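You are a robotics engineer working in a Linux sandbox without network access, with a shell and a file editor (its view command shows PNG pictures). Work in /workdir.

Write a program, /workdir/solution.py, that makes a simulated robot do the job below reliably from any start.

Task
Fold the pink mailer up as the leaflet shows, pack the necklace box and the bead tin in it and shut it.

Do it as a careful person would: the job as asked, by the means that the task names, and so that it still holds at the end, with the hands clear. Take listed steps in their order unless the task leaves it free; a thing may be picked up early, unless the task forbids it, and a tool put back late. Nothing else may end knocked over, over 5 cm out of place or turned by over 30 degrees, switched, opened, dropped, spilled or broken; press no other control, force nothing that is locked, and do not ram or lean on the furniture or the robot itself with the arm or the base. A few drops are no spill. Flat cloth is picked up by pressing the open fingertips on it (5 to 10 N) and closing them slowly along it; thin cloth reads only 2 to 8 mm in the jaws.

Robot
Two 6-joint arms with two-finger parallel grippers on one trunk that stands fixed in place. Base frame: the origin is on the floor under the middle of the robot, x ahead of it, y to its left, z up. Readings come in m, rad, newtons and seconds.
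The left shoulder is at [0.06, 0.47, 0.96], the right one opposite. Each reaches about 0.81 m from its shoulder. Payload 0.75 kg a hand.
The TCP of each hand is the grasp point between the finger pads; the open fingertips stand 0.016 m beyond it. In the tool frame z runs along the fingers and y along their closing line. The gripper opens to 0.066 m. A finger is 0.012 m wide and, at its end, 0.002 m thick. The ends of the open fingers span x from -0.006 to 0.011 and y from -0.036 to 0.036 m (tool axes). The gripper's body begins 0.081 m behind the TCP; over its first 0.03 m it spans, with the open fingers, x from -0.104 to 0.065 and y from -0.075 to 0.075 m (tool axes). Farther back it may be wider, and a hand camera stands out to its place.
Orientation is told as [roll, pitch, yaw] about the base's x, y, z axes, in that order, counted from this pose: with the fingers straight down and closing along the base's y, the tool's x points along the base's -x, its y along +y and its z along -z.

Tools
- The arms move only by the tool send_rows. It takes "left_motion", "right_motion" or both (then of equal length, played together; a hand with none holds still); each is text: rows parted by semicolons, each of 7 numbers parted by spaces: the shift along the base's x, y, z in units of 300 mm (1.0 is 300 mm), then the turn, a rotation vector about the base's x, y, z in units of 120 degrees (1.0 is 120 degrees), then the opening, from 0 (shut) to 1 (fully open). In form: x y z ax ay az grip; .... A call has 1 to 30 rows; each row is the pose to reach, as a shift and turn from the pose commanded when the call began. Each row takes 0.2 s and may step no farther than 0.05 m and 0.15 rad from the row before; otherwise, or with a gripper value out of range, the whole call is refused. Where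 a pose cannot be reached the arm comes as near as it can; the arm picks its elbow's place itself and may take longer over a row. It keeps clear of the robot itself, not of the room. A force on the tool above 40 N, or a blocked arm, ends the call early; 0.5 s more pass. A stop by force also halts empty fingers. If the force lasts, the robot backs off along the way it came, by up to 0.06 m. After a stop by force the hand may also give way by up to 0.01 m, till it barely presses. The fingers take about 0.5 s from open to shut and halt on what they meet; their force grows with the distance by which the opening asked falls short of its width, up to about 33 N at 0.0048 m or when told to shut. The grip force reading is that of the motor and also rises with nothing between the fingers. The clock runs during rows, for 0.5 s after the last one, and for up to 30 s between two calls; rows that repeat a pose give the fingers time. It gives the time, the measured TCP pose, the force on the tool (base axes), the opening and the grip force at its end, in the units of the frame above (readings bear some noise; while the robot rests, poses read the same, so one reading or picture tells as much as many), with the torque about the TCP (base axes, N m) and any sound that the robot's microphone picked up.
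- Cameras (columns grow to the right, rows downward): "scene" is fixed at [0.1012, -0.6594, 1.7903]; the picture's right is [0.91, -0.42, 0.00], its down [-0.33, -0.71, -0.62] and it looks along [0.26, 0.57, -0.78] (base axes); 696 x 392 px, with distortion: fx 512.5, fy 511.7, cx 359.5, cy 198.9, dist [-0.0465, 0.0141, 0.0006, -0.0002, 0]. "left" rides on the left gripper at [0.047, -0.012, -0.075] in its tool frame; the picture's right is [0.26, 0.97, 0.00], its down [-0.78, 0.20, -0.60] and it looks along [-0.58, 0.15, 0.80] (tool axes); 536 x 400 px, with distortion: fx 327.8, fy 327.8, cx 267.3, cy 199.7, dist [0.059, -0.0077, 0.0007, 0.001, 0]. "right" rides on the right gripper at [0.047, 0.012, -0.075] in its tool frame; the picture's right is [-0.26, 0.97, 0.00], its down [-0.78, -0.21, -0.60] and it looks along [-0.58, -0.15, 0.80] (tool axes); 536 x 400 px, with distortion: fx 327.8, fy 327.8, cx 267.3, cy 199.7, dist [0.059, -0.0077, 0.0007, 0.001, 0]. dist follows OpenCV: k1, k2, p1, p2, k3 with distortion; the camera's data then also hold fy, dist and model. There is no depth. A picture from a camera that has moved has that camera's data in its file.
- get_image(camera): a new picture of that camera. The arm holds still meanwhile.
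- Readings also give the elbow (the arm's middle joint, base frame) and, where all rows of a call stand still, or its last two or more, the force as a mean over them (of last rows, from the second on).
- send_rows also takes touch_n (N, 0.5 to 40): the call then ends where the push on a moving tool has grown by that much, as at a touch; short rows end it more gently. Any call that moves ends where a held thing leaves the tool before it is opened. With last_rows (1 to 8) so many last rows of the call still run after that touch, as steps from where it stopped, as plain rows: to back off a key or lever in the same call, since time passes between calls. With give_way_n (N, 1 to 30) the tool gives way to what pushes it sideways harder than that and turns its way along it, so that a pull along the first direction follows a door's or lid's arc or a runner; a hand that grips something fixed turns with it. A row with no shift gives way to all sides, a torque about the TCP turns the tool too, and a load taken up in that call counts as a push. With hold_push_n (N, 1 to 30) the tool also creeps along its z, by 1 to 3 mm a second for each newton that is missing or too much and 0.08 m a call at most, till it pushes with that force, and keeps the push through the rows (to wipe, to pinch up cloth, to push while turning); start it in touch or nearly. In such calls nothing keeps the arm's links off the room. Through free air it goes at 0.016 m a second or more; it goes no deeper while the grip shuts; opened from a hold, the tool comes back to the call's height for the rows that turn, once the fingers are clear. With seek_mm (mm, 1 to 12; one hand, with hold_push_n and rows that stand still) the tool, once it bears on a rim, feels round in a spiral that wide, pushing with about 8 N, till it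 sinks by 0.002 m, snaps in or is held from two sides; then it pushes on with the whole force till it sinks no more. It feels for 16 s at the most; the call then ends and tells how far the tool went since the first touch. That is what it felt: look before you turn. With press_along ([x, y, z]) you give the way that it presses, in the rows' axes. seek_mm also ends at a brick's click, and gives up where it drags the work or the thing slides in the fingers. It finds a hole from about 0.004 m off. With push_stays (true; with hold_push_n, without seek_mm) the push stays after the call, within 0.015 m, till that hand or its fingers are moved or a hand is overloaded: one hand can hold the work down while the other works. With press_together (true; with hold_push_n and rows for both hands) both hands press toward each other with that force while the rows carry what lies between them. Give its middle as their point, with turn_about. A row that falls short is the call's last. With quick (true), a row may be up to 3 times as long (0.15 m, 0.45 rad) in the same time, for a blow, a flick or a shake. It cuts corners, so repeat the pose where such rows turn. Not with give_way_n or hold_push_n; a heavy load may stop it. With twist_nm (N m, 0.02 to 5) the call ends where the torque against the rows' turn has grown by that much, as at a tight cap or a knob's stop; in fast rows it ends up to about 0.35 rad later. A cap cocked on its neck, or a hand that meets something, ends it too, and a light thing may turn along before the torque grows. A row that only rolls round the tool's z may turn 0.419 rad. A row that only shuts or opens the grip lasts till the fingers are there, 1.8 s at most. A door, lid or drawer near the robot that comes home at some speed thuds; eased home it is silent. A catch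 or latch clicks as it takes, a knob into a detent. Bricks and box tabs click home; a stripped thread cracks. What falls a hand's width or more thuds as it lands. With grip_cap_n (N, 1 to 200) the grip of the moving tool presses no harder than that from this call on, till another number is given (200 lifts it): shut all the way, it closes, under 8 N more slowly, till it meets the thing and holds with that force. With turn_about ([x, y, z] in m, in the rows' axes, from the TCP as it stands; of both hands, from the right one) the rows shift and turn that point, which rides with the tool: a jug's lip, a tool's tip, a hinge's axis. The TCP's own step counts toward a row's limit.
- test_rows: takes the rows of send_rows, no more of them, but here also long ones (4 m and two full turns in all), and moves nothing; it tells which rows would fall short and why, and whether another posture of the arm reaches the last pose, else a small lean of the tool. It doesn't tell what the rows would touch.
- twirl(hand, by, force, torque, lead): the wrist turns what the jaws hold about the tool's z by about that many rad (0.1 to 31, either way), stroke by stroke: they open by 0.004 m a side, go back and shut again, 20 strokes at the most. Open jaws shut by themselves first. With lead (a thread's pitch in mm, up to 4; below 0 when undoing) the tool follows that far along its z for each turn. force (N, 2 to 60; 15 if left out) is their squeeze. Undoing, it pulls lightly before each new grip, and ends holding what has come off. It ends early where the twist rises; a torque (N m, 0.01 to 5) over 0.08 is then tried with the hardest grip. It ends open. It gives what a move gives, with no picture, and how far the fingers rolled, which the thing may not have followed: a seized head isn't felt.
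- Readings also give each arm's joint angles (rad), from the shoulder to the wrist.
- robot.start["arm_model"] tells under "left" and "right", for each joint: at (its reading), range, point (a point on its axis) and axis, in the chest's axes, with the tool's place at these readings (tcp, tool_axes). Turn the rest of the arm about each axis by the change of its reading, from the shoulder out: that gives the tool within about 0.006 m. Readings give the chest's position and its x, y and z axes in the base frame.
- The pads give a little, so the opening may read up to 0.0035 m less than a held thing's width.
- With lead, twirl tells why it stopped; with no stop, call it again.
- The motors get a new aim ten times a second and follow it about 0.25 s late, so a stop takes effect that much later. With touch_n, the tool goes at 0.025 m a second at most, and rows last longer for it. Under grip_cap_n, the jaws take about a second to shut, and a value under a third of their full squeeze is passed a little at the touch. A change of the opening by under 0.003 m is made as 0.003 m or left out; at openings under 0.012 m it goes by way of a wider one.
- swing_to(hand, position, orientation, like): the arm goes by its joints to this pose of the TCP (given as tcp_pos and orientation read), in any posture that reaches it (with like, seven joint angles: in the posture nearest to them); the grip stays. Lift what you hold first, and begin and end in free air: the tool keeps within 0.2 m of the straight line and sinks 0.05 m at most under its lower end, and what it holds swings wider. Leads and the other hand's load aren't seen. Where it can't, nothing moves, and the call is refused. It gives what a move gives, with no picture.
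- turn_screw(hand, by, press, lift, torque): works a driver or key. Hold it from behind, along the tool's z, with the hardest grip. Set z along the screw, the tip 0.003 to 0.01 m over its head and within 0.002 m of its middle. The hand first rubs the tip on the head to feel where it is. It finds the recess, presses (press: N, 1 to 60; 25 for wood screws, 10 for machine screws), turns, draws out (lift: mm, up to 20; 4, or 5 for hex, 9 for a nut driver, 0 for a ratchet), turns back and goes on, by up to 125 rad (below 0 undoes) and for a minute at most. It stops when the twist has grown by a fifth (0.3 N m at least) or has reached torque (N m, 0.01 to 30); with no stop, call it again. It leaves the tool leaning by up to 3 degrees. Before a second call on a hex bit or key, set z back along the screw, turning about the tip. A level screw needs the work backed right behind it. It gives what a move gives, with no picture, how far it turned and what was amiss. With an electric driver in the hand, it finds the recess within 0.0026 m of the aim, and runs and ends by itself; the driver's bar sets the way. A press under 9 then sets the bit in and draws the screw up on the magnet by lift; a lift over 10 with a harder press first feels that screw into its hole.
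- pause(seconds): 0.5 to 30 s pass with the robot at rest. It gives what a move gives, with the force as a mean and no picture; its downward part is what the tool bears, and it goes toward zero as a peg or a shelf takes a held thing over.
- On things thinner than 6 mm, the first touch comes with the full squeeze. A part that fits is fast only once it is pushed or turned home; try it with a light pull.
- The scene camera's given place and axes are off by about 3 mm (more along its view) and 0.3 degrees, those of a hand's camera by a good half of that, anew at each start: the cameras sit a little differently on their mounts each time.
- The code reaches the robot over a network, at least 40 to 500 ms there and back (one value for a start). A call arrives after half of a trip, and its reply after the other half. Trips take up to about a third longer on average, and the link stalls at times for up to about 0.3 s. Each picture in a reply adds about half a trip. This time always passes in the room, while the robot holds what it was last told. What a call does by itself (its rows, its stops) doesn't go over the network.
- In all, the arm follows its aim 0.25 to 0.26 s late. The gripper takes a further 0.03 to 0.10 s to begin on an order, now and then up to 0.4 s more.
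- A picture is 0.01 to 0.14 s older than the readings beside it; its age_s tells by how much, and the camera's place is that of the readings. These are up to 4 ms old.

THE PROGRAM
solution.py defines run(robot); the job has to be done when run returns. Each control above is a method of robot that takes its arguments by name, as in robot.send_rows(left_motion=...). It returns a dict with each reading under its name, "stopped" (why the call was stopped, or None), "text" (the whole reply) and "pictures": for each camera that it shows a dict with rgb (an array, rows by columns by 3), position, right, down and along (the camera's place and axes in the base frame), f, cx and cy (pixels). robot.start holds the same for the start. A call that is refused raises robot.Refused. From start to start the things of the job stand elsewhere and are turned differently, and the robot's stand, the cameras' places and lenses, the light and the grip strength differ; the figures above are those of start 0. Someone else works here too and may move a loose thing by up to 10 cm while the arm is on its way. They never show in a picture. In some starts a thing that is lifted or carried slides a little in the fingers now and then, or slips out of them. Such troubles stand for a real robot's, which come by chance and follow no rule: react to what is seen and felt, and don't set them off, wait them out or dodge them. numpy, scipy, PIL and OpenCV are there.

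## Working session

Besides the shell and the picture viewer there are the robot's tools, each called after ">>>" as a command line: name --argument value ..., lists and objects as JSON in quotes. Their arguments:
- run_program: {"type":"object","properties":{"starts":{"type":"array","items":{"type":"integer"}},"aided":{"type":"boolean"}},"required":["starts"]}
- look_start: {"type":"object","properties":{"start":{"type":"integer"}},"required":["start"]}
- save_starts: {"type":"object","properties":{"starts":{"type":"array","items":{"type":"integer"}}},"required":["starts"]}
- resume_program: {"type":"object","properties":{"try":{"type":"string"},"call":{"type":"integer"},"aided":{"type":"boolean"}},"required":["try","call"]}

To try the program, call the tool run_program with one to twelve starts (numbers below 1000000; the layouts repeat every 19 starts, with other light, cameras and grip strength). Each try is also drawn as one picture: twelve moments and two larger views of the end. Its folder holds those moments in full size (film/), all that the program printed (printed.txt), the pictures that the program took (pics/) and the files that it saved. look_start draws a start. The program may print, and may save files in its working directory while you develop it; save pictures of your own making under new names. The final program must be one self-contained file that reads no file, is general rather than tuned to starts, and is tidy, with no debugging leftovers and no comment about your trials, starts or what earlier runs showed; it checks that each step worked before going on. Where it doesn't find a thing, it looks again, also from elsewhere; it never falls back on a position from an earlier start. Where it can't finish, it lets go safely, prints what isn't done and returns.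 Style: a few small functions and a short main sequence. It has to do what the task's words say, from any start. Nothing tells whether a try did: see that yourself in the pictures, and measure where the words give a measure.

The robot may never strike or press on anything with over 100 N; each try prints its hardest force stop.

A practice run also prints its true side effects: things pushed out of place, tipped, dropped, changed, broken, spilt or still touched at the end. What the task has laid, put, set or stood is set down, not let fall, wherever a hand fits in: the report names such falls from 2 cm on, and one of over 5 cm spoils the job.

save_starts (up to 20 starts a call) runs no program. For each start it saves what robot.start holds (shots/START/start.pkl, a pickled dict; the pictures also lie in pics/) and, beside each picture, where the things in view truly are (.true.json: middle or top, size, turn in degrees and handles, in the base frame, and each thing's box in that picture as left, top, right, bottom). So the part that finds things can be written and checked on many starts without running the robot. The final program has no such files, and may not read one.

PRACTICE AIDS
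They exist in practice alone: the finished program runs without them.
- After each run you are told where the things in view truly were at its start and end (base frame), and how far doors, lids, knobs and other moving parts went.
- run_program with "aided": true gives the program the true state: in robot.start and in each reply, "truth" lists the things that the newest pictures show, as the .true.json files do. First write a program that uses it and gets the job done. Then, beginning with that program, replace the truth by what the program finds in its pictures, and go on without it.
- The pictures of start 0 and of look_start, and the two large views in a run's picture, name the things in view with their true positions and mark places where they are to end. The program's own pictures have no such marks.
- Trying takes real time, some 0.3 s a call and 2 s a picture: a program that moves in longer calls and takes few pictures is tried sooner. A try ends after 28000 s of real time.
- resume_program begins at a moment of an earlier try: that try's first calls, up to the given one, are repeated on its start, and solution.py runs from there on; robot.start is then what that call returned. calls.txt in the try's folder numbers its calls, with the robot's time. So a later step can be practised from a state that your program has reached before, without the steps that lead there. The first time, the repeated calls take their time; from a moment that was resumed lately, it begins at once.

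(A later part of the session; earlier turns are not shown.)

```bash
cd /workdir; sed -n 620,1220p solution.py
```

```text
CORNERS = [np.insert(cv2.convexHull(np.array(outline, np.float32))[:, 0], 2, CARD / 2, 1) for _, _, outline in PANELS.values()]
CORNER_SPLIT = np.cumsum([0] + [len(c) for c in CORNERS])
CORNER_PANEL, CORNERS = np.repeat(np.arange(len(CORNERS)), np.diff(CORNER_SPLIT)), np.vstack(CORNERS)
STATE = 3 + len(CREASES)
TRIM_SPREAD = np.array([0.02, 0.012, 0.02, 0.05, 0.05, 0.05, 1.5, 1.5, 2.0])  # joint offsets, camera on its mount
WOBBLE_SPREAD = np.array([0.8, 0.8, 0.8, 0.004, 0.004, 0.004])


class Fit:
    """The unknowns of some views: the mailer's state, the trim of both arms, and each picture's wobble."""

    def __init__(self, views, state, spread, trim, trim_cov):
        self.views, self.prior = views, np.r_[state, trim, np.zeros(6 * len(views))]
        self.x = self.prior.copy()
        self.known = np.diag(np.r_[spread, TRIM_SPREAD, TRIM_SPREAD, np.tile(WOBBLE_SPREAD, len(views))] ** -2.0)
        self.known[STATE:STATE + 18, STATE:STATE + 18] = inv(trim_cov)
        self.cov = inv(self.known)

    def own(self, k):
        """Which unknowns place the camera of view k."""
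        return np.r_[STATE + 9 * (self.views[k].arm.side < 0) + np.arange(9), STATE + 18 + 6 * k + np.arange(6)]

    def eye(self, k, x):
        return self.views[k].eye(*np.split(x[self.own(k)], [9]))

    def cover(self, places, which):
        corners = carried(panel_poses(np.r_[0, 0, 0, self.x[3:STATE]]), CORNER_PANEL, CORNERS) - TABLE * UP
        P = apply(np.array([on_table(*place) for place in places]), corners)
        return sum(self.views[k].cover(apply(self.eye(k, self.x), P)) for k in which)

    def best_place(self, which, step, wide=1):
        """Where the mailer best covers the pink of these views, by ever finer search."""
        place = self.x[:3]
        while step > 1.5:
            places = place + lattice([-wide] * 3, [wide] * 3, 2 * wide + 1) * (step, step, step / 3)
            place, step, wide = places[self.cover(places, which).argmax()], step * 0.7, 1
        return place

    def align_views(self):
        """Puts each camera's yet unknown error into its wobble, so that all views agree on the mailer's place."""
        self.x[:3] = self.best_place(range(len(self.views)), 25, 5)
        for k in range(len(self.views)):
            eye = self.eye(k, self.x)
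            D = eye @ on_table(*self.x[:3]) @ inv(on_table(*self.best_place([k], 25, 2))) @ inv(eye)
            self.x[self.own(k)[9:]] = np.r_[D[:3, 3], turn_between(np.eye(4), D)]

    def evidence(self, x, play):
        """How well the pictures bear out each edge point in sight, and how much pink the model covers."""
        poses, found, covered = panel_poses(x), [[]], 0
        for k, view in enumerate(self.views):
            T = self.eye(k, x) @ poses
            _, _, pixel, normal = edges_in_sight(T, x[:STATE], view.lens, view.sight)
            covered += view.cover(carried(T, CORNER_PANEL, CORNERS)[None])[0]
            if len(pixel):
                apart = np.unique((pixel // 7) @ (1, 100), return_index=True)[1]
                found.append(np.tanh(view.contrast(pixel[apart], normal[apart], np.arange(-play, play + 1.0)).max(1) / 0.2))
        return np.concatenate(found), covered

    def merit(self, x):
        found, covered = self.evidence(x, 3)
        return (found - 0.45).sum() + 0.08 * covered

    def scan(self, which, values):
        """Tries these values for some of the unknowns, and takes one that fits clearly better."""
        options = np.tile(self.x, (len(values) + 1, 1))
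        options[1:, which] = values
        far = np.abs(options - self.x).max(1)
        self.x = options[np.argmax([self.merit(x) for x in options] - 3 * np.tanh(far / 15))]

    def settle(self, names):
        """Fits the place, and swings the named creases through their range."""
        self.refine((12, 7, 4))
        for axis in turn(UP, self.x[2])[:2, :2].T:
            self.scan([0, 1], self.x[:2] + np.outer(range(-24, 25, 3), axis))
        for k, name in enumerate(CREASES, 3):
            if name in names and name.endswith("outer"):
                self.scan([k, k + 1, k + 2], lattice((0, 0), (90, 90), 10)[:, [0, 1, 1]])
            if name in names:
                self.scan(k, range(-44 if name.endswith(("ear", "wing")) else 0, 113, 4))
        self.refine((7, 5, 4, 3, 3))

    def search(self, names, bar):
        """Tells whether it finds a good fit, however far the mailer and the named creases are from where they should be."""
        for far in (False, True):
            self.x = self.prior.copy()
            if far:
                self.x[:3] = self.best_place(range(len(self.views)), 25, 5)
            for _ in range(3):
                before = self.x
                self.settle(names)
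                if np.abs(self.x - before).max() < 8:
                    break
            if self.trusted(bar):
                return True
        return False

    def trusted(self, bar=0.6):
        found, covered = self.evidence(self.x, 1)
        return len(found) > 70 and found.mean() > bar and covered > 0.6 * sum(view.odds.clip(0).sum() for view in self.views)

    def refine(self, spans):
        """Draws the model's edges onto those of the pictures."""
        steps = np.sqrt(1 / np.diag(self.known)).clip(0, 1) * 0.05
        for span in spans:
            nudged = self.x + np.diag(steps)
            poses, moved = panel_poses(self.x), np.array([panel_poses(x) for x in nudged[:STATE]])
            rows = []
            for k, view in enumerate(self.views):
                eye, own = self.eye(k, self.x), self.own(k)
                edges = edges_in_sight(eye @ poses, self.x[:STATE], view.lens, view.sight)
                if len(edges[0]):
                    J = np.zeros((len(edges[0]), len(self.x)))
                    J[:, :STATE] = slopes(eye @ moved, edges, view.lens)
                    J[:, own] = slopes(np.array([self.eye(k, nudged[i]) @ poses for i in own]), edges, view.lens)
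                    rows.append((J / steps, *view.edge_offsets(edges, span)))
            if not rows:
                return
            J, miss, clear = map(np.concatenate, zip(*rows))
            change = np.zeros(len(self.x))
            for scale in span * np.array([0.8, 0.5, 0.4, 0.4]):
                agree = clear / (1 + ((miss - J @ change) / scale) ** 2) ** 2
                weighted = J.T * agree / (1.5 * scale) ** 2
                self.cov = inv(weighted @ J + self.known)
                change = self.cov @ (weighted @ miss + self.known @ (self.prior - self.x))
            self.x = self.x + change


def rectangle_marks(*sizes):
    """For each side of these rectangles: points on it, each with the direction of its normal."""
    along = np.linspace(-0.42, 0.42, 7)
    return ([[(t * a, s * b / 2, 90) for a, b in sizes for t in along] for s in (1, -1)]
            + [[(s * a / 2, t * b, 0) for a, b in sizes for t in along[::2]] for s in (1, -1)])


def circle_marks(*radii):
    return [[(*turn(UP, a)[:2, 0] * r, a) for r in radii for a in range(start, start + 90, 15)] for start in range(0, 360, 90)]


# How the top of each thing looks: edges, coloured points, the weights of log r, g and b in that colour, plain points
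LOOKS = {
    BOX: (rectangle_marks((95, 50), (87, 42)), lattice((-38, -15), (38, 15), 4), (-6, 0, 6),
          [(x, y) for x in range(-36, 37, 9) for y in (-14, 14)]),
    TIN: (circle_marks(25.5, 20.5), lattice((-12, -12), (12, 12), 4), (-5, 5, 0), []),
    BOARD: (rectangle_marks((188, 128)), lattice((-80, -52), (80, 52), 5), (-4, 0, 4), []),
}


def plan_maps(view, eye, centre, height, half, scale, tint):
    """The picture as from straight above: its edges across each of twelve directions, a colour, and where it is plain."""
    x, y = np.meshgrid(*[np.arange(-half, half + 1) * scale] * 2)
    pixels = project(view.lens, apply(eye, np.dstack([x + centre[0], y + centre[1], 0 * x + TABLE + height])))
    logs = cv2.GaussianBlur(sample(view.logs, pixels), (0, 0), 0.8)
    dy, dx = np.gradient(logs, axis=(0, 1))
    across = np.array([np.linalg.norm(dx * np.cos(a) + dy * np.sin(a), axis=2) for a in np.radians(range(0, 180, 15))])
    edges = np.tanh(np.maximum(across - 2 * np.roll(across, 6, 0), 0) / 0.1)
    maps = np.r_[edges, [np.clip(logs @ tint, -1, 1), 1 - np.tanh(across.max(0) / 0.15)]]
    return maps.astype(np.float32) * (sample(view.sight, pixels) > 0.99)


def match_thing(view, eye, name, centre, foot, radius):
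    """The pose near the centre in which the thing best matches the picture, and how well, from 0 to 1."""
    def mean(points, layers, yaw):
        corners = np.rint(np.array(points)[:, :2] @ turn(UP, yaw)[:2, :2].T / scale).astype(int) + half - n
        return sum(maps[k, y:y + 2 * n + 1, x:x + 2 * n + 1] for (x, y), k in zip(corners, layers)) / len(points)

    def score(yaw):
        edges = np.prod([0.03 + mean(side, [round((a + yaw) / 15) % 12 for _, _, a in side], yaw) for side in sides], 0) ** 0.25
        return edges * (0.3 + 0.7 * mean(coloured, repeated(12), yaw)) * (mean(plain, repeated(13), yaw) if plain else 1)

    sides, coloured, tint, plain = LOOKS[name]
    scale, turns = 3 if name == BOARD else 1, [0] if name == TIN else range(0, 180, 3)
    n, half = int(radius / scale), int((radius + np.hypot(*SIZE[name][:2]) / 2) / scale) + 2
    maps = plan_maps(view, eye, centre, foot + SIZE[name][2], half, scale, tint)
    scores = np.array([score(yaw) for yaw in turns])
    k, y, x = np.unravel_index(scores.argmax(), scores.shape)
    return on_table(centre[0] + (x - n) * scale, centre[1] + (y - n) * scale, turns[k], foot), scores.max()


# ------------------------------------------------------------------ what the robot knows

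class Bench:
    """The two arms, and what is known of the mailer and the things on the table."""

    def __init__(self, robot):
        self.robot, self.random = robot, np.random.default_rng(0)
        self.left, self.right = Arm(robot, "left"), Arm(robot, "right")
        self.left.other, self.right.other = self.right, self.left
        self.arm = {LEFT: self.left, RIGHT: self.right}
        self.lens = robot.start["pictures"]
        self.place, self.fold = np.array([380.0, 200.0, 0.0]), dict.fromkeys(CREASES, 0.0)
        self.things, self.locked, self.table_span = {}, set(), None
        self.trim, self.trim_cov = np.zeros(18), np.diag(np.tile(TRIM_SPREAD, 2) ** 2)

    @property
    def M(self):
        return on_table(*self.place)

    @property
    def state(self):
        return np.r_[self.place, list(self.fold.values())]

    def panel(self, name, fold=()):
        """The pose of a panel, if these creases had these angles."""
        return self.M @ panel_frames({**self.fold, **dict(fold)})[name]

    def obstacles(self, arm, skip=(), fold=(), above=-1):
        P = np.vstack([apply(self.M, mailer_points({**self.fold, **dict(fold)}, skip)), *arm.other.parts(),
                       *[thing_points(name, T) for name, T in self.things.items() if name not in skip]])
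        return P[P[:, 2] > TABLE + above]

    def travel(self, arm, T, grip=None, right_of_way=True):
        """Takes a hand through free air to a pose. If that fails, the other hand makes way, unless it is busy."""
        for _ in range(3):
            way = arm.route(T, self.obstacles(arm))
            if arm.reach((way[0], grip, (0, 0, 0)), *way[1:], step=36, swing=7):
                if arm.adrift:
                    with suppress(self.robot.Refused):
                        arm.swing_to(T)
                    arm.reach(T)
                return
            if right_of_way and not arm.other.push.any():
                self.step_aside(arm.other, False)
        if np.linalg.norm(arm.pose()[:3, 3] - T[:3, 3]) > 20:
            raise Unfinished(f"the {arm.name} hand cannot get to its work")

    def step_aside(self, arm, right_of_way=True):
        arm.contact = TIP
        self.travel(arm, frame(lean(-50 * arm.side, 15), (300, 100 + 330 * arm.side, 960)), 1, right_of_way)

    def approach(self, arm, T, grip, back=45):
        self.travel(arm, backed(T, back), grip)
        arm.reach(T)

    def arrive(self, arm, T, grip):
        """Takes a hand to the loose mailer, and tells whether that has stayed in its place meanwhile."""
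        self.travel(arm, T, grip)
        place, fit = self.place, self.fit([View(arm)])
        fit.refine((12, 7, 4))
        found, _ = fit.evidence(fit.x, 2)
        if found.sum() < 0.5 * len(found) or np.abs(fit.x[:3] - place).max() > 10:
            self.look(arm)
            if np.abs(self.place - place).max() > 6:
                return False
            self.travel(arm, T, grip)
        return True

    def viewpoints(self, arm, target, distance, count=70):
        T = placed(LEANS, target, (5, -0.17 * distance, distance)) @ inv(arm.mount)
        T = T[slack(joints_for(arm.side, T)) > 0.3]
        T = T[clearance(T, self.obstacles(arm)[::2], JAWS) > 40]
        effort = np.linalg.norm(joints_for(arm.side, T) - arm.q_aim, axis=1)
        some = np.argsort(effort + 3 * self.random.random(len(T)))[:count]
        return T[some], effort[some]

    def best_view(self, arm, names, seen):
        """The pose from which the camera tells most about the mailer's place and these creases, beyond what was seen."""
        def tells(camera):
            edges = edges_in_sight(inv(camera) @ poses, state, lens, open_sight(arm, lens, camera, JAWS), 0.3)
            J = slopes(inv(camera) @ nudged, edges, lens)
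            return J.T @ J * 100

        state, lens, poses = self.state, self.lens[arm.name], panel_poses(self.state)
        wanted = [0, 1, 2] + [3 + CREASES.index(name) for name in names]
        nudged = np.array([panel_poses(state + 0.1 * np.eye(len(state))[k]) for k in wanted])
        middles = [apply(self.panel(name), PANEL_POINTS[name].mean(0)) for name in ["base", *names]]
        known, options = sum((tells(view.camera) for view in seen), np.eye(len(wanted))), []
        for distance in (260, 340) if len(seen) < 2 else (320, 400):
            for T, effort in zip(*self.viewpoints(arm, np.mean(middles, 0), distance)):
                camera = T @ arm.mount
                alike = sum(short(np.linalg.norm(camera[:3, 3] - view.camera[:3, 3]), 130) for view in seen)
                options.append((np.log(np.diag(inv(known + tells(camera)))).mean() + 0.12 * effort + alike / 100, T))
        if not options:
            raise Unfinished(f"the {arm.name} hand cannot get a view of the mailer")
        return min(options, key=lambda option: option[0])[1]

    def look(self, arm, *names, views=2):
        """Measures the mailer's place and creases, above all the named ones, from as many sides as it takes."""
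        seen = []
        for count in range(1, 7):
            self.travel(arm, self.best_view(arm, names, seen), 1)
            seen.append(View(arm))
            if count >= views and self.measure(seen[-3:], names if count < 3 else CREASES, 0.82 - 0.045 * count):
                return
        raise Unfinished("the mailer is not seen clearly")

    def fit(self, views, names=()):
        play = 3 if any(self.fold.values()) else 0.1
        spread = np.r_[60, 60, 20, [0.5 if name in self.locked else 20 if name in names else play for name in CREASES]]
        return Fit(views, self.state, spread, self.trim, self.trim_cov)

    def lock(self, names):
        """Notes that these creases are held square for good."""
        self.locked.update(names)
        self.fold.update(dict.fromkeys(self.locked, 90.0))

    def measure(self, views, names, bar):
        """Tells whether the views make the mailer's state sure. A surprise has to be borne out by one more."""
        fit, before = self.fit(views, names), self.state
        if not fit.search(set(names) - self.locked, bar):
            return False
        self.adopt(fit)
        return (np.abs(self.state - before) < np.r_[30, 30, 10, [18] * len(CREASES)]).all()

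    def calibrate(self, views):
        """Fits the flat blank while the arms' trims are still unknown, and tells whether that worked."""
        fit = self.fit(views)
        fit.align_views()
        fit.refine((20, 14, 10, 7, 5, 4, 3, 3))
        if fit.trusted():
            self.adopt(fit)
        return fit.trusted()

    def adopt(self, fit):
        self.place, self.fold = fit.x[:3], dict(zip(CREASES, fit.x[3:]))
        self.lock(())
        self.set_trim(fit.x[STATE:STATE + 18], fit.cov[STATE:STATE + 18, STATE:STATE + 18])

    def set_trim(self, trim, cov):
        self.trim, self.trim_cov = trim, cov + np.diag(np.tile(TRIM_SPREAD, 2) / 60) ** 2
        self.left.set_offset(trim[:6])
        self.right.set_offset(trim[9:15])

    def touched(self, arm, height):
        """Corrects the arm's trim by a touch, at which its contact point is known to be this high."""
        h, miss = np.zeros(18), TABLE + height - arm.tip()[2]
        h[9 * (arm.side < 0):][:6] = arm.jacobian(arm.q + arm.offset)[:, 2]
        if abs(miss) < 5:
            gain = self.trim_cov @ h / (h @ self.trim_cov @ h + 0.7 ** 2)
            self.set_trim(self.trim + gain * miss, self.trim_cov - np.outer(gain, h @ self.trim_cov))

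    def ground(self, xy):
        """The height of what lies on the table at this place."""
        for T, size in [(self.M, (123, 190, CARD)), *[(self.things[k], SIZE[k]) for k in self.things if k == BOARD]]:
            if (np.abs(apply(inv(T), (*xy, TABLE))[:2]) < np.array(size[:2]) / 2).all():
                return size[2]
        return 0

    def notice(self, view, name, centre, radius):
        """Tells whether the view shows the thing near that centre, and where it most likely is. Notes its pose if sure."""
        eye, T = view.eye(self.trim[9:], np.zeros(6)), frame(p=(*centre, 0))
        for radius in (radius, 12):
            T, score = match_thing(view, eye, name, T[:2, 3], 0 if name == BOARD else self.ground(T[:2, 3]), radius)
        if score > 0.35:
            self.things[name] = T
        return score > 0.35, T[:2, 3]

    def find(self, name, *centres):
        """Looks for a thing round these places with the right hand's camera, from ever other sides, and follows up hints."""
        arm = self.right
        for attempt, centre in product(range(3), centres):
            for radius in (200 if name == BOARD else 150, 60):
                T, effort = self.viewpoints(arm, (*centre, TABLE + 25), 330 if name == BOARD or attempt % 2 else 260, 300)
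                if len(T):
                    steep = (T @ arm.mount)[:, 2, 2]
                    self.travel(arm, T[(effort + 12 * steep + 2 * attempt * self.random.random(len(T))).argmin()], 1)
                    sure, centre = self.notice(View(arm), name, centre, radius)
                    if sure:
                        return
        raise Unfinished(f"the {name} is not to be seen")

    def where(self, name):
        return self.things[name][:2, 3]


def views_all_round(w):
    """Pictures of the blank from both hands, in postures that differ widely."""
    views = []
    for arm in (w.left, w.right):
        if views:
            w.step_aside(arm.other)
        for azimuth, tilt, roll in ((0, 5, 0), (-90, 30, 90), (-90, 30, -90), (-90, 35, 0), (-30, 25, 180)):
            T = w.viewpoints(arm, apply(w.M, (30, 60 * arm.side, 0)), 290, None)[0]
            wish = lean(azimuth * arm.side, tilt, roll)
            w.travel(arm, T[np.einsum("nij,ij->n", T[:, :3, :3], wish).argmax()], 1)
            views.append(View(arm))
    return views


def survey(w):
    """Finds the blank, learns from it where the hands truly are, and finds the board with the things to pack."""
    for x, y in ((330, 220), (360, 150), (360, 300), (400, 220)):
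        w.right.swing_to(frame(lean(40, 10), (310, -200, 1030)))
        w.left.swing_to(frame(lean(0, -15), (x, y, 1030)))
        if w.calibrate([View(w.left)]) and w.calibrate(views_all_round(w)):
            break
    else:
        raise Unfinished("the blank is not to be seen")
    reach = apply(w.M, mailer_points(w.fold))[:, 0]
    w.table_span = reach.min() + 15, reach.max() + 10
    w.find(BOARD, *w.place[:2] + [(40, -390), (-30, -300), (120, -300), (0, -500)])
    w.find(BOARD, w.where(BOARD))


# ------------------------------------------------------------------ choosing how to move

def poses_of(way):
    return np.array([point[0] if isinstance(point, tuple) else point for point in way])


def way_cost(arm, way, points, gap=0):
    T = poses_of(way)
    return strain(arm.side, T, points, gap).max() + 10 * (np.diff(joints_for(arm.side, T), axis=0) ** 2).sum()


def easiest(arm, make_way, options, points, gap=0, dislike=lambda *option: 0):
    """The option whose way suits the arm best and keeps clear of the points."""
    return min(options, key=lambda option: way_cost(arm, make_way(*option), points, gap) + dislike(*option))


def cheapest_chain(side, options, costs):
    """One pose out of each set, such that their costs and the joints' travel add up to least."""
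    keep = [np.argsort(c)[:500] for c in costs]
    Q = [joints_for(side, T[k]) for T, k in zip(options, keep)]
    total, before = costs[0][keep[0]], []
    for a, b, c, k in zip(Q, Q[1:], costs[1:], keep[1:]):
        D = total[:, None] + 40 * ((a[:, None] - b) ** 2).sum(-1)
        before.append(D.argmin(0))
        total = D.min(0) + c[k]
    pick = [total.argmin()]
    for b in before[::-1]:
        pick.insert(0, b[pick[0]])
    return [T[k[i]] for T, k, i in zip(options, keep, pick)]


def astride(side, tilt, forwards, flip):
    """Fingers that close across a side wall, pointing inwards by tilt and towards the lid by forwards."""
    return turn(ACROSS, -forwards) @ lean(-90 * side, tilt, 90 * flip)


def on_card(panel, at, towards, flip):
    """The tool pose that has a panel between the fingertips, which lie at `at` and point along `towards` on the blank."""
    z, y = unit([*towards, 0]), -flip * UP
    return panel @ placed(np.array([np.cross(y, z), y, z]).T, (*at, CARD / 2), TIP)


def slant(degrees, end, side):
    """The direction on the blank in from one side, slanting in from one end."""
    return -np.array([end * np.sin(np.radians(degrees)), side * np.cos(np.radians(degrees))])


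def repeat(what, done, act, tries=4):
    """Acts until it is seen to be done."""
    for attempt in range(tries):
        if done():
            return
        act(attempt)
    if not done():
        raise Unfinished(what)


# ------------------------------------------------------------------ holding and moving the mailer

ROOM_TO_STRAY, ROOM_FOR_FINGER = 20 * ALONG, -15 * ACROSS


def has_room(w, place, outline, margin=15):
    """Whether the mailer would lie on the table there, well clear of the board."""
    P, (near, far) = apply(on_table(*place), outline), w.table_span
    to_board = (np.abs(apply(inv(w.things[BOARD]), P)) - np.array(SIZE[BOARD]) / 2)[:, :2].max(1).min()
    return to_board > margin and place[0] > near and P[:, 0].max() < far + 15 - margin


def footprint(w, spare=0):
    """The low parts of the mailer, and its right edge once more, shifted by some room to spare."""
    P = mailer_points(w.fold)
    P = P[P[:, 2] < 45][::2]
    return np.vstack([P, P[P[:, 1] < P[:, 1].min() + 5] + spare])


def free_place(w, wish, spare=0):
    """The place nearest the wish where the mailer has room."""
    outline = footprint(w, spare)
    for offset in sorted(product(range(-30, 61, 10), range(0, 240, 5), range(-12, 13, 4)),
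                         key=lambda d: np.abs(d) @ (1, 1, 15) + 2 * short(d[0], 0)):
        if has_room(w, np.add(wish, offset), outline):
            return np.add(wish, offset).astype(float)
    raise Unfinished("there is no room for the mailer")


def place_for_right_side(w, further_out=0):
    """Where the board keeps the mailer far to the left, it is turned towards the right arm."""
    x, y, yaw = free_place(w, (300, 130, 12), ROOM_FOR_FINGER)
    far = np.interp(y, (190, 270), (0, 1))
    return free_place(w, (x + 10 * far + further_out, y - 20 * far, yaw - 10 * far), ROOM_FOR_FINGER)


def lies_at(w, place):
    return (np.abs(w.place - place) < (13, 30, 4)).all() and has_room(w, w.place, footprint(w), 4)


def press_on(w, arm, T, grip, force):
    """Sets the fingertips on the flat card and presses it to the table, unless it has been moved."""
    arm.contact = TIP
    if w.arrive(arm, shifted(T, 60 * UP), 1):
        arm.reach((shifted(T, 10 * UP), grip), within=2, step=15)
        arm.go(shifted(T, -1 * UP), step=3)
        arm.bear(force)
        w.touched(arm, CARD + 5 * abs(T[2, 0]))


def hold_flat(w, spot):
    def way(azimuth, tilt):
        return [w.M @ placed(lean(azimuth, tilt), (*spot, z), TIP) for z in (0, 35)]

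    option = easiest(w.right, way, product((75, 90, 105), (30, 36)), w.obstacles(w.right, above=15), JAWS)
    press_on(w, w.right, way(*option)[0], 0.9, 18)


def strokes(w, at, pulls):
    """Drawn along by one point, the mailer swings in behind it like a trailer. Gives where each straight pull leaves it."""
    P = mailer_points(w.fold)
    centre = P.mean(0) * (1, 1, 0)
    spread = 1.4 * np.linalg.norm(P[P[:, 2] < 10] - centre, axis=1).mean()
    (cx, cy, _), (x, y, _) = apply(w.M, [centre, (*at, 0)])
    drawbar, pulls = complex(x - cx, y - cy), pulls @ (1, 1j)
    before = np.angle(drawbar * pulls.conj())
    after = 2 * np.arctan(np.tan(before / 2) * np.exp(-np.abs(pulls * drawbar) / (spread ** 2 + abs(drawbar) ** 2)))
    yaw = w.place[2] + np.degrees(after - before)
    origin = complex(x, y) + pulls - complex(*at) * np.exp(1j * np.radians(yaw))
    return np.c_[origin.real, origin.imag, yaw], np.abs(np.sin(after) / (np.sin(before) + 1e-9))


def best_stroke(w, place):
    """Where to set the left fingertips, and where to draw them, to bring the mailer nearest a place."""
    def roomy(end):
        """There has to be room also if the blank swings in by less than reckoned."""
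        return all(has_room(w, end + lag * (w.place - end) * UP, outline) for lag in (0, 0.45))

    arm, outline, points, options = w.left, footprint(w, ROOM_TO_STRAY), w.obstacles(w.left, above=15), []
    spots = list(product((-40, -15, 10, 35), (-70, -35, 0, 35, 70, 130, 205)))
    if w.fold["back"] < 10:
        spots += product((60, 85, 150, 200), (-60, 0, 60))
    pulls = lattice((-240, -240), (240, 240), 60)
    for at in spots:
        ends, unsteady = strokes(w, at, pulls)
        cost = np.abs(ends - place) @ (1, 0.5, 8) + 8 * unsteady
        for k in [k for k in np.argsort(cost)[:40] if roomy(ends[k])][:1]:
            for azimuth, tilt in ((-90, 20), (-60, 20), (-75, 32)):
                A = w.M @ placed(lean(azimuth, tilt), (*at, 0), TIP)
                B = on_table(*ends[k]) @ inv(w.M) @ A
                options.append((cost[k] + strain(LEFT, A, points) + strain(LEFT, B, STAND), A, B, ends[k]))
    if not options:
        raise Unfinished("there is no room to move the mailer")
    return min(options, key=lambda option: option[0])[1:]


def drag(w, wish):
    """Slides the blank to a place with the left hand's fingertips."""
    def slide(_):
        start, end, result = best_stroke(w, place)
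        press_on(w, arm, start, 0, 11)
        if arm.push.any():
            arm.go((arm.aim, None, 4 * unit(end[:3, 3] - start[:3, 3]) - 11 * UP), end @ inv(start) @ arm.aim, step=8)
            arm.go((shifted(arm.aim, 8 * UP), None, (0, 0, 0)), shifted(arm.aim, 50 * UP))
            w.place = result
            w.look(arm, views=1)

    arm, place = w.left, free_place(w, wish, ROOM_TO_STRAY)
    repeat("the blank is not moved to its work place", lambda: lies_at(w, place), slide, 8)


def holds_wall(arm):
    return arm.push.any() and 6 < arm.gap < 12


def pinch_wall(w, side, height, folds=({},), places=()):
    """Holds the mailer by a finished side wall, with room for the folds and places that are to come."""
    def way(u, forwards, flip):
        T = w.M @ placed(astride(side, 0, forwards, flip), (u, 95 * side, height), TIP)
        return [shifted(T, (85 - height) * UP), T]

    def dislike(u, forwards, flip):
        held = inv(w.M) @ way(u, forwards, flip)[1]
        return forwards / 30 + sum(strain(side, on_table(*place) @ held, STAND) for place in places)

    def pinch(_):
        if arm.push.any():
            arm.let_go(0.45)
            w.look(arm)
        own = [part(kind, side) for kind in ("outer", "top", "inner", "front_ear", "back_ear")]
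        points = np.vstack([w.obstacles(arm, own, fold, 25) for fold in folds])
        options = product((5, -5, -15, -25), (0, 8, 16, 24, 32, 40, 50, 58), (1, -1))
        above, low = way(*easiest(arm, way, options, points, 30, dislike))
        if w.arrive(arm, above, 1):
            arm.set_grip(0.45)
            arm.reach(low, step=12)
            arm.set_grip(0)
            arm.bear(8)

    arm = w.arm[side]
    arm.contact = TIP
    repeat("the side wall is not gripped", lambda: holds_wall(arm), pinch)


def carry(w, place):
    """Slides the mailer to a place with the left hand, which holds it by its wall."""
    arm = w.left
    for _ in range(3):
        w.step_aside(w.right)
```

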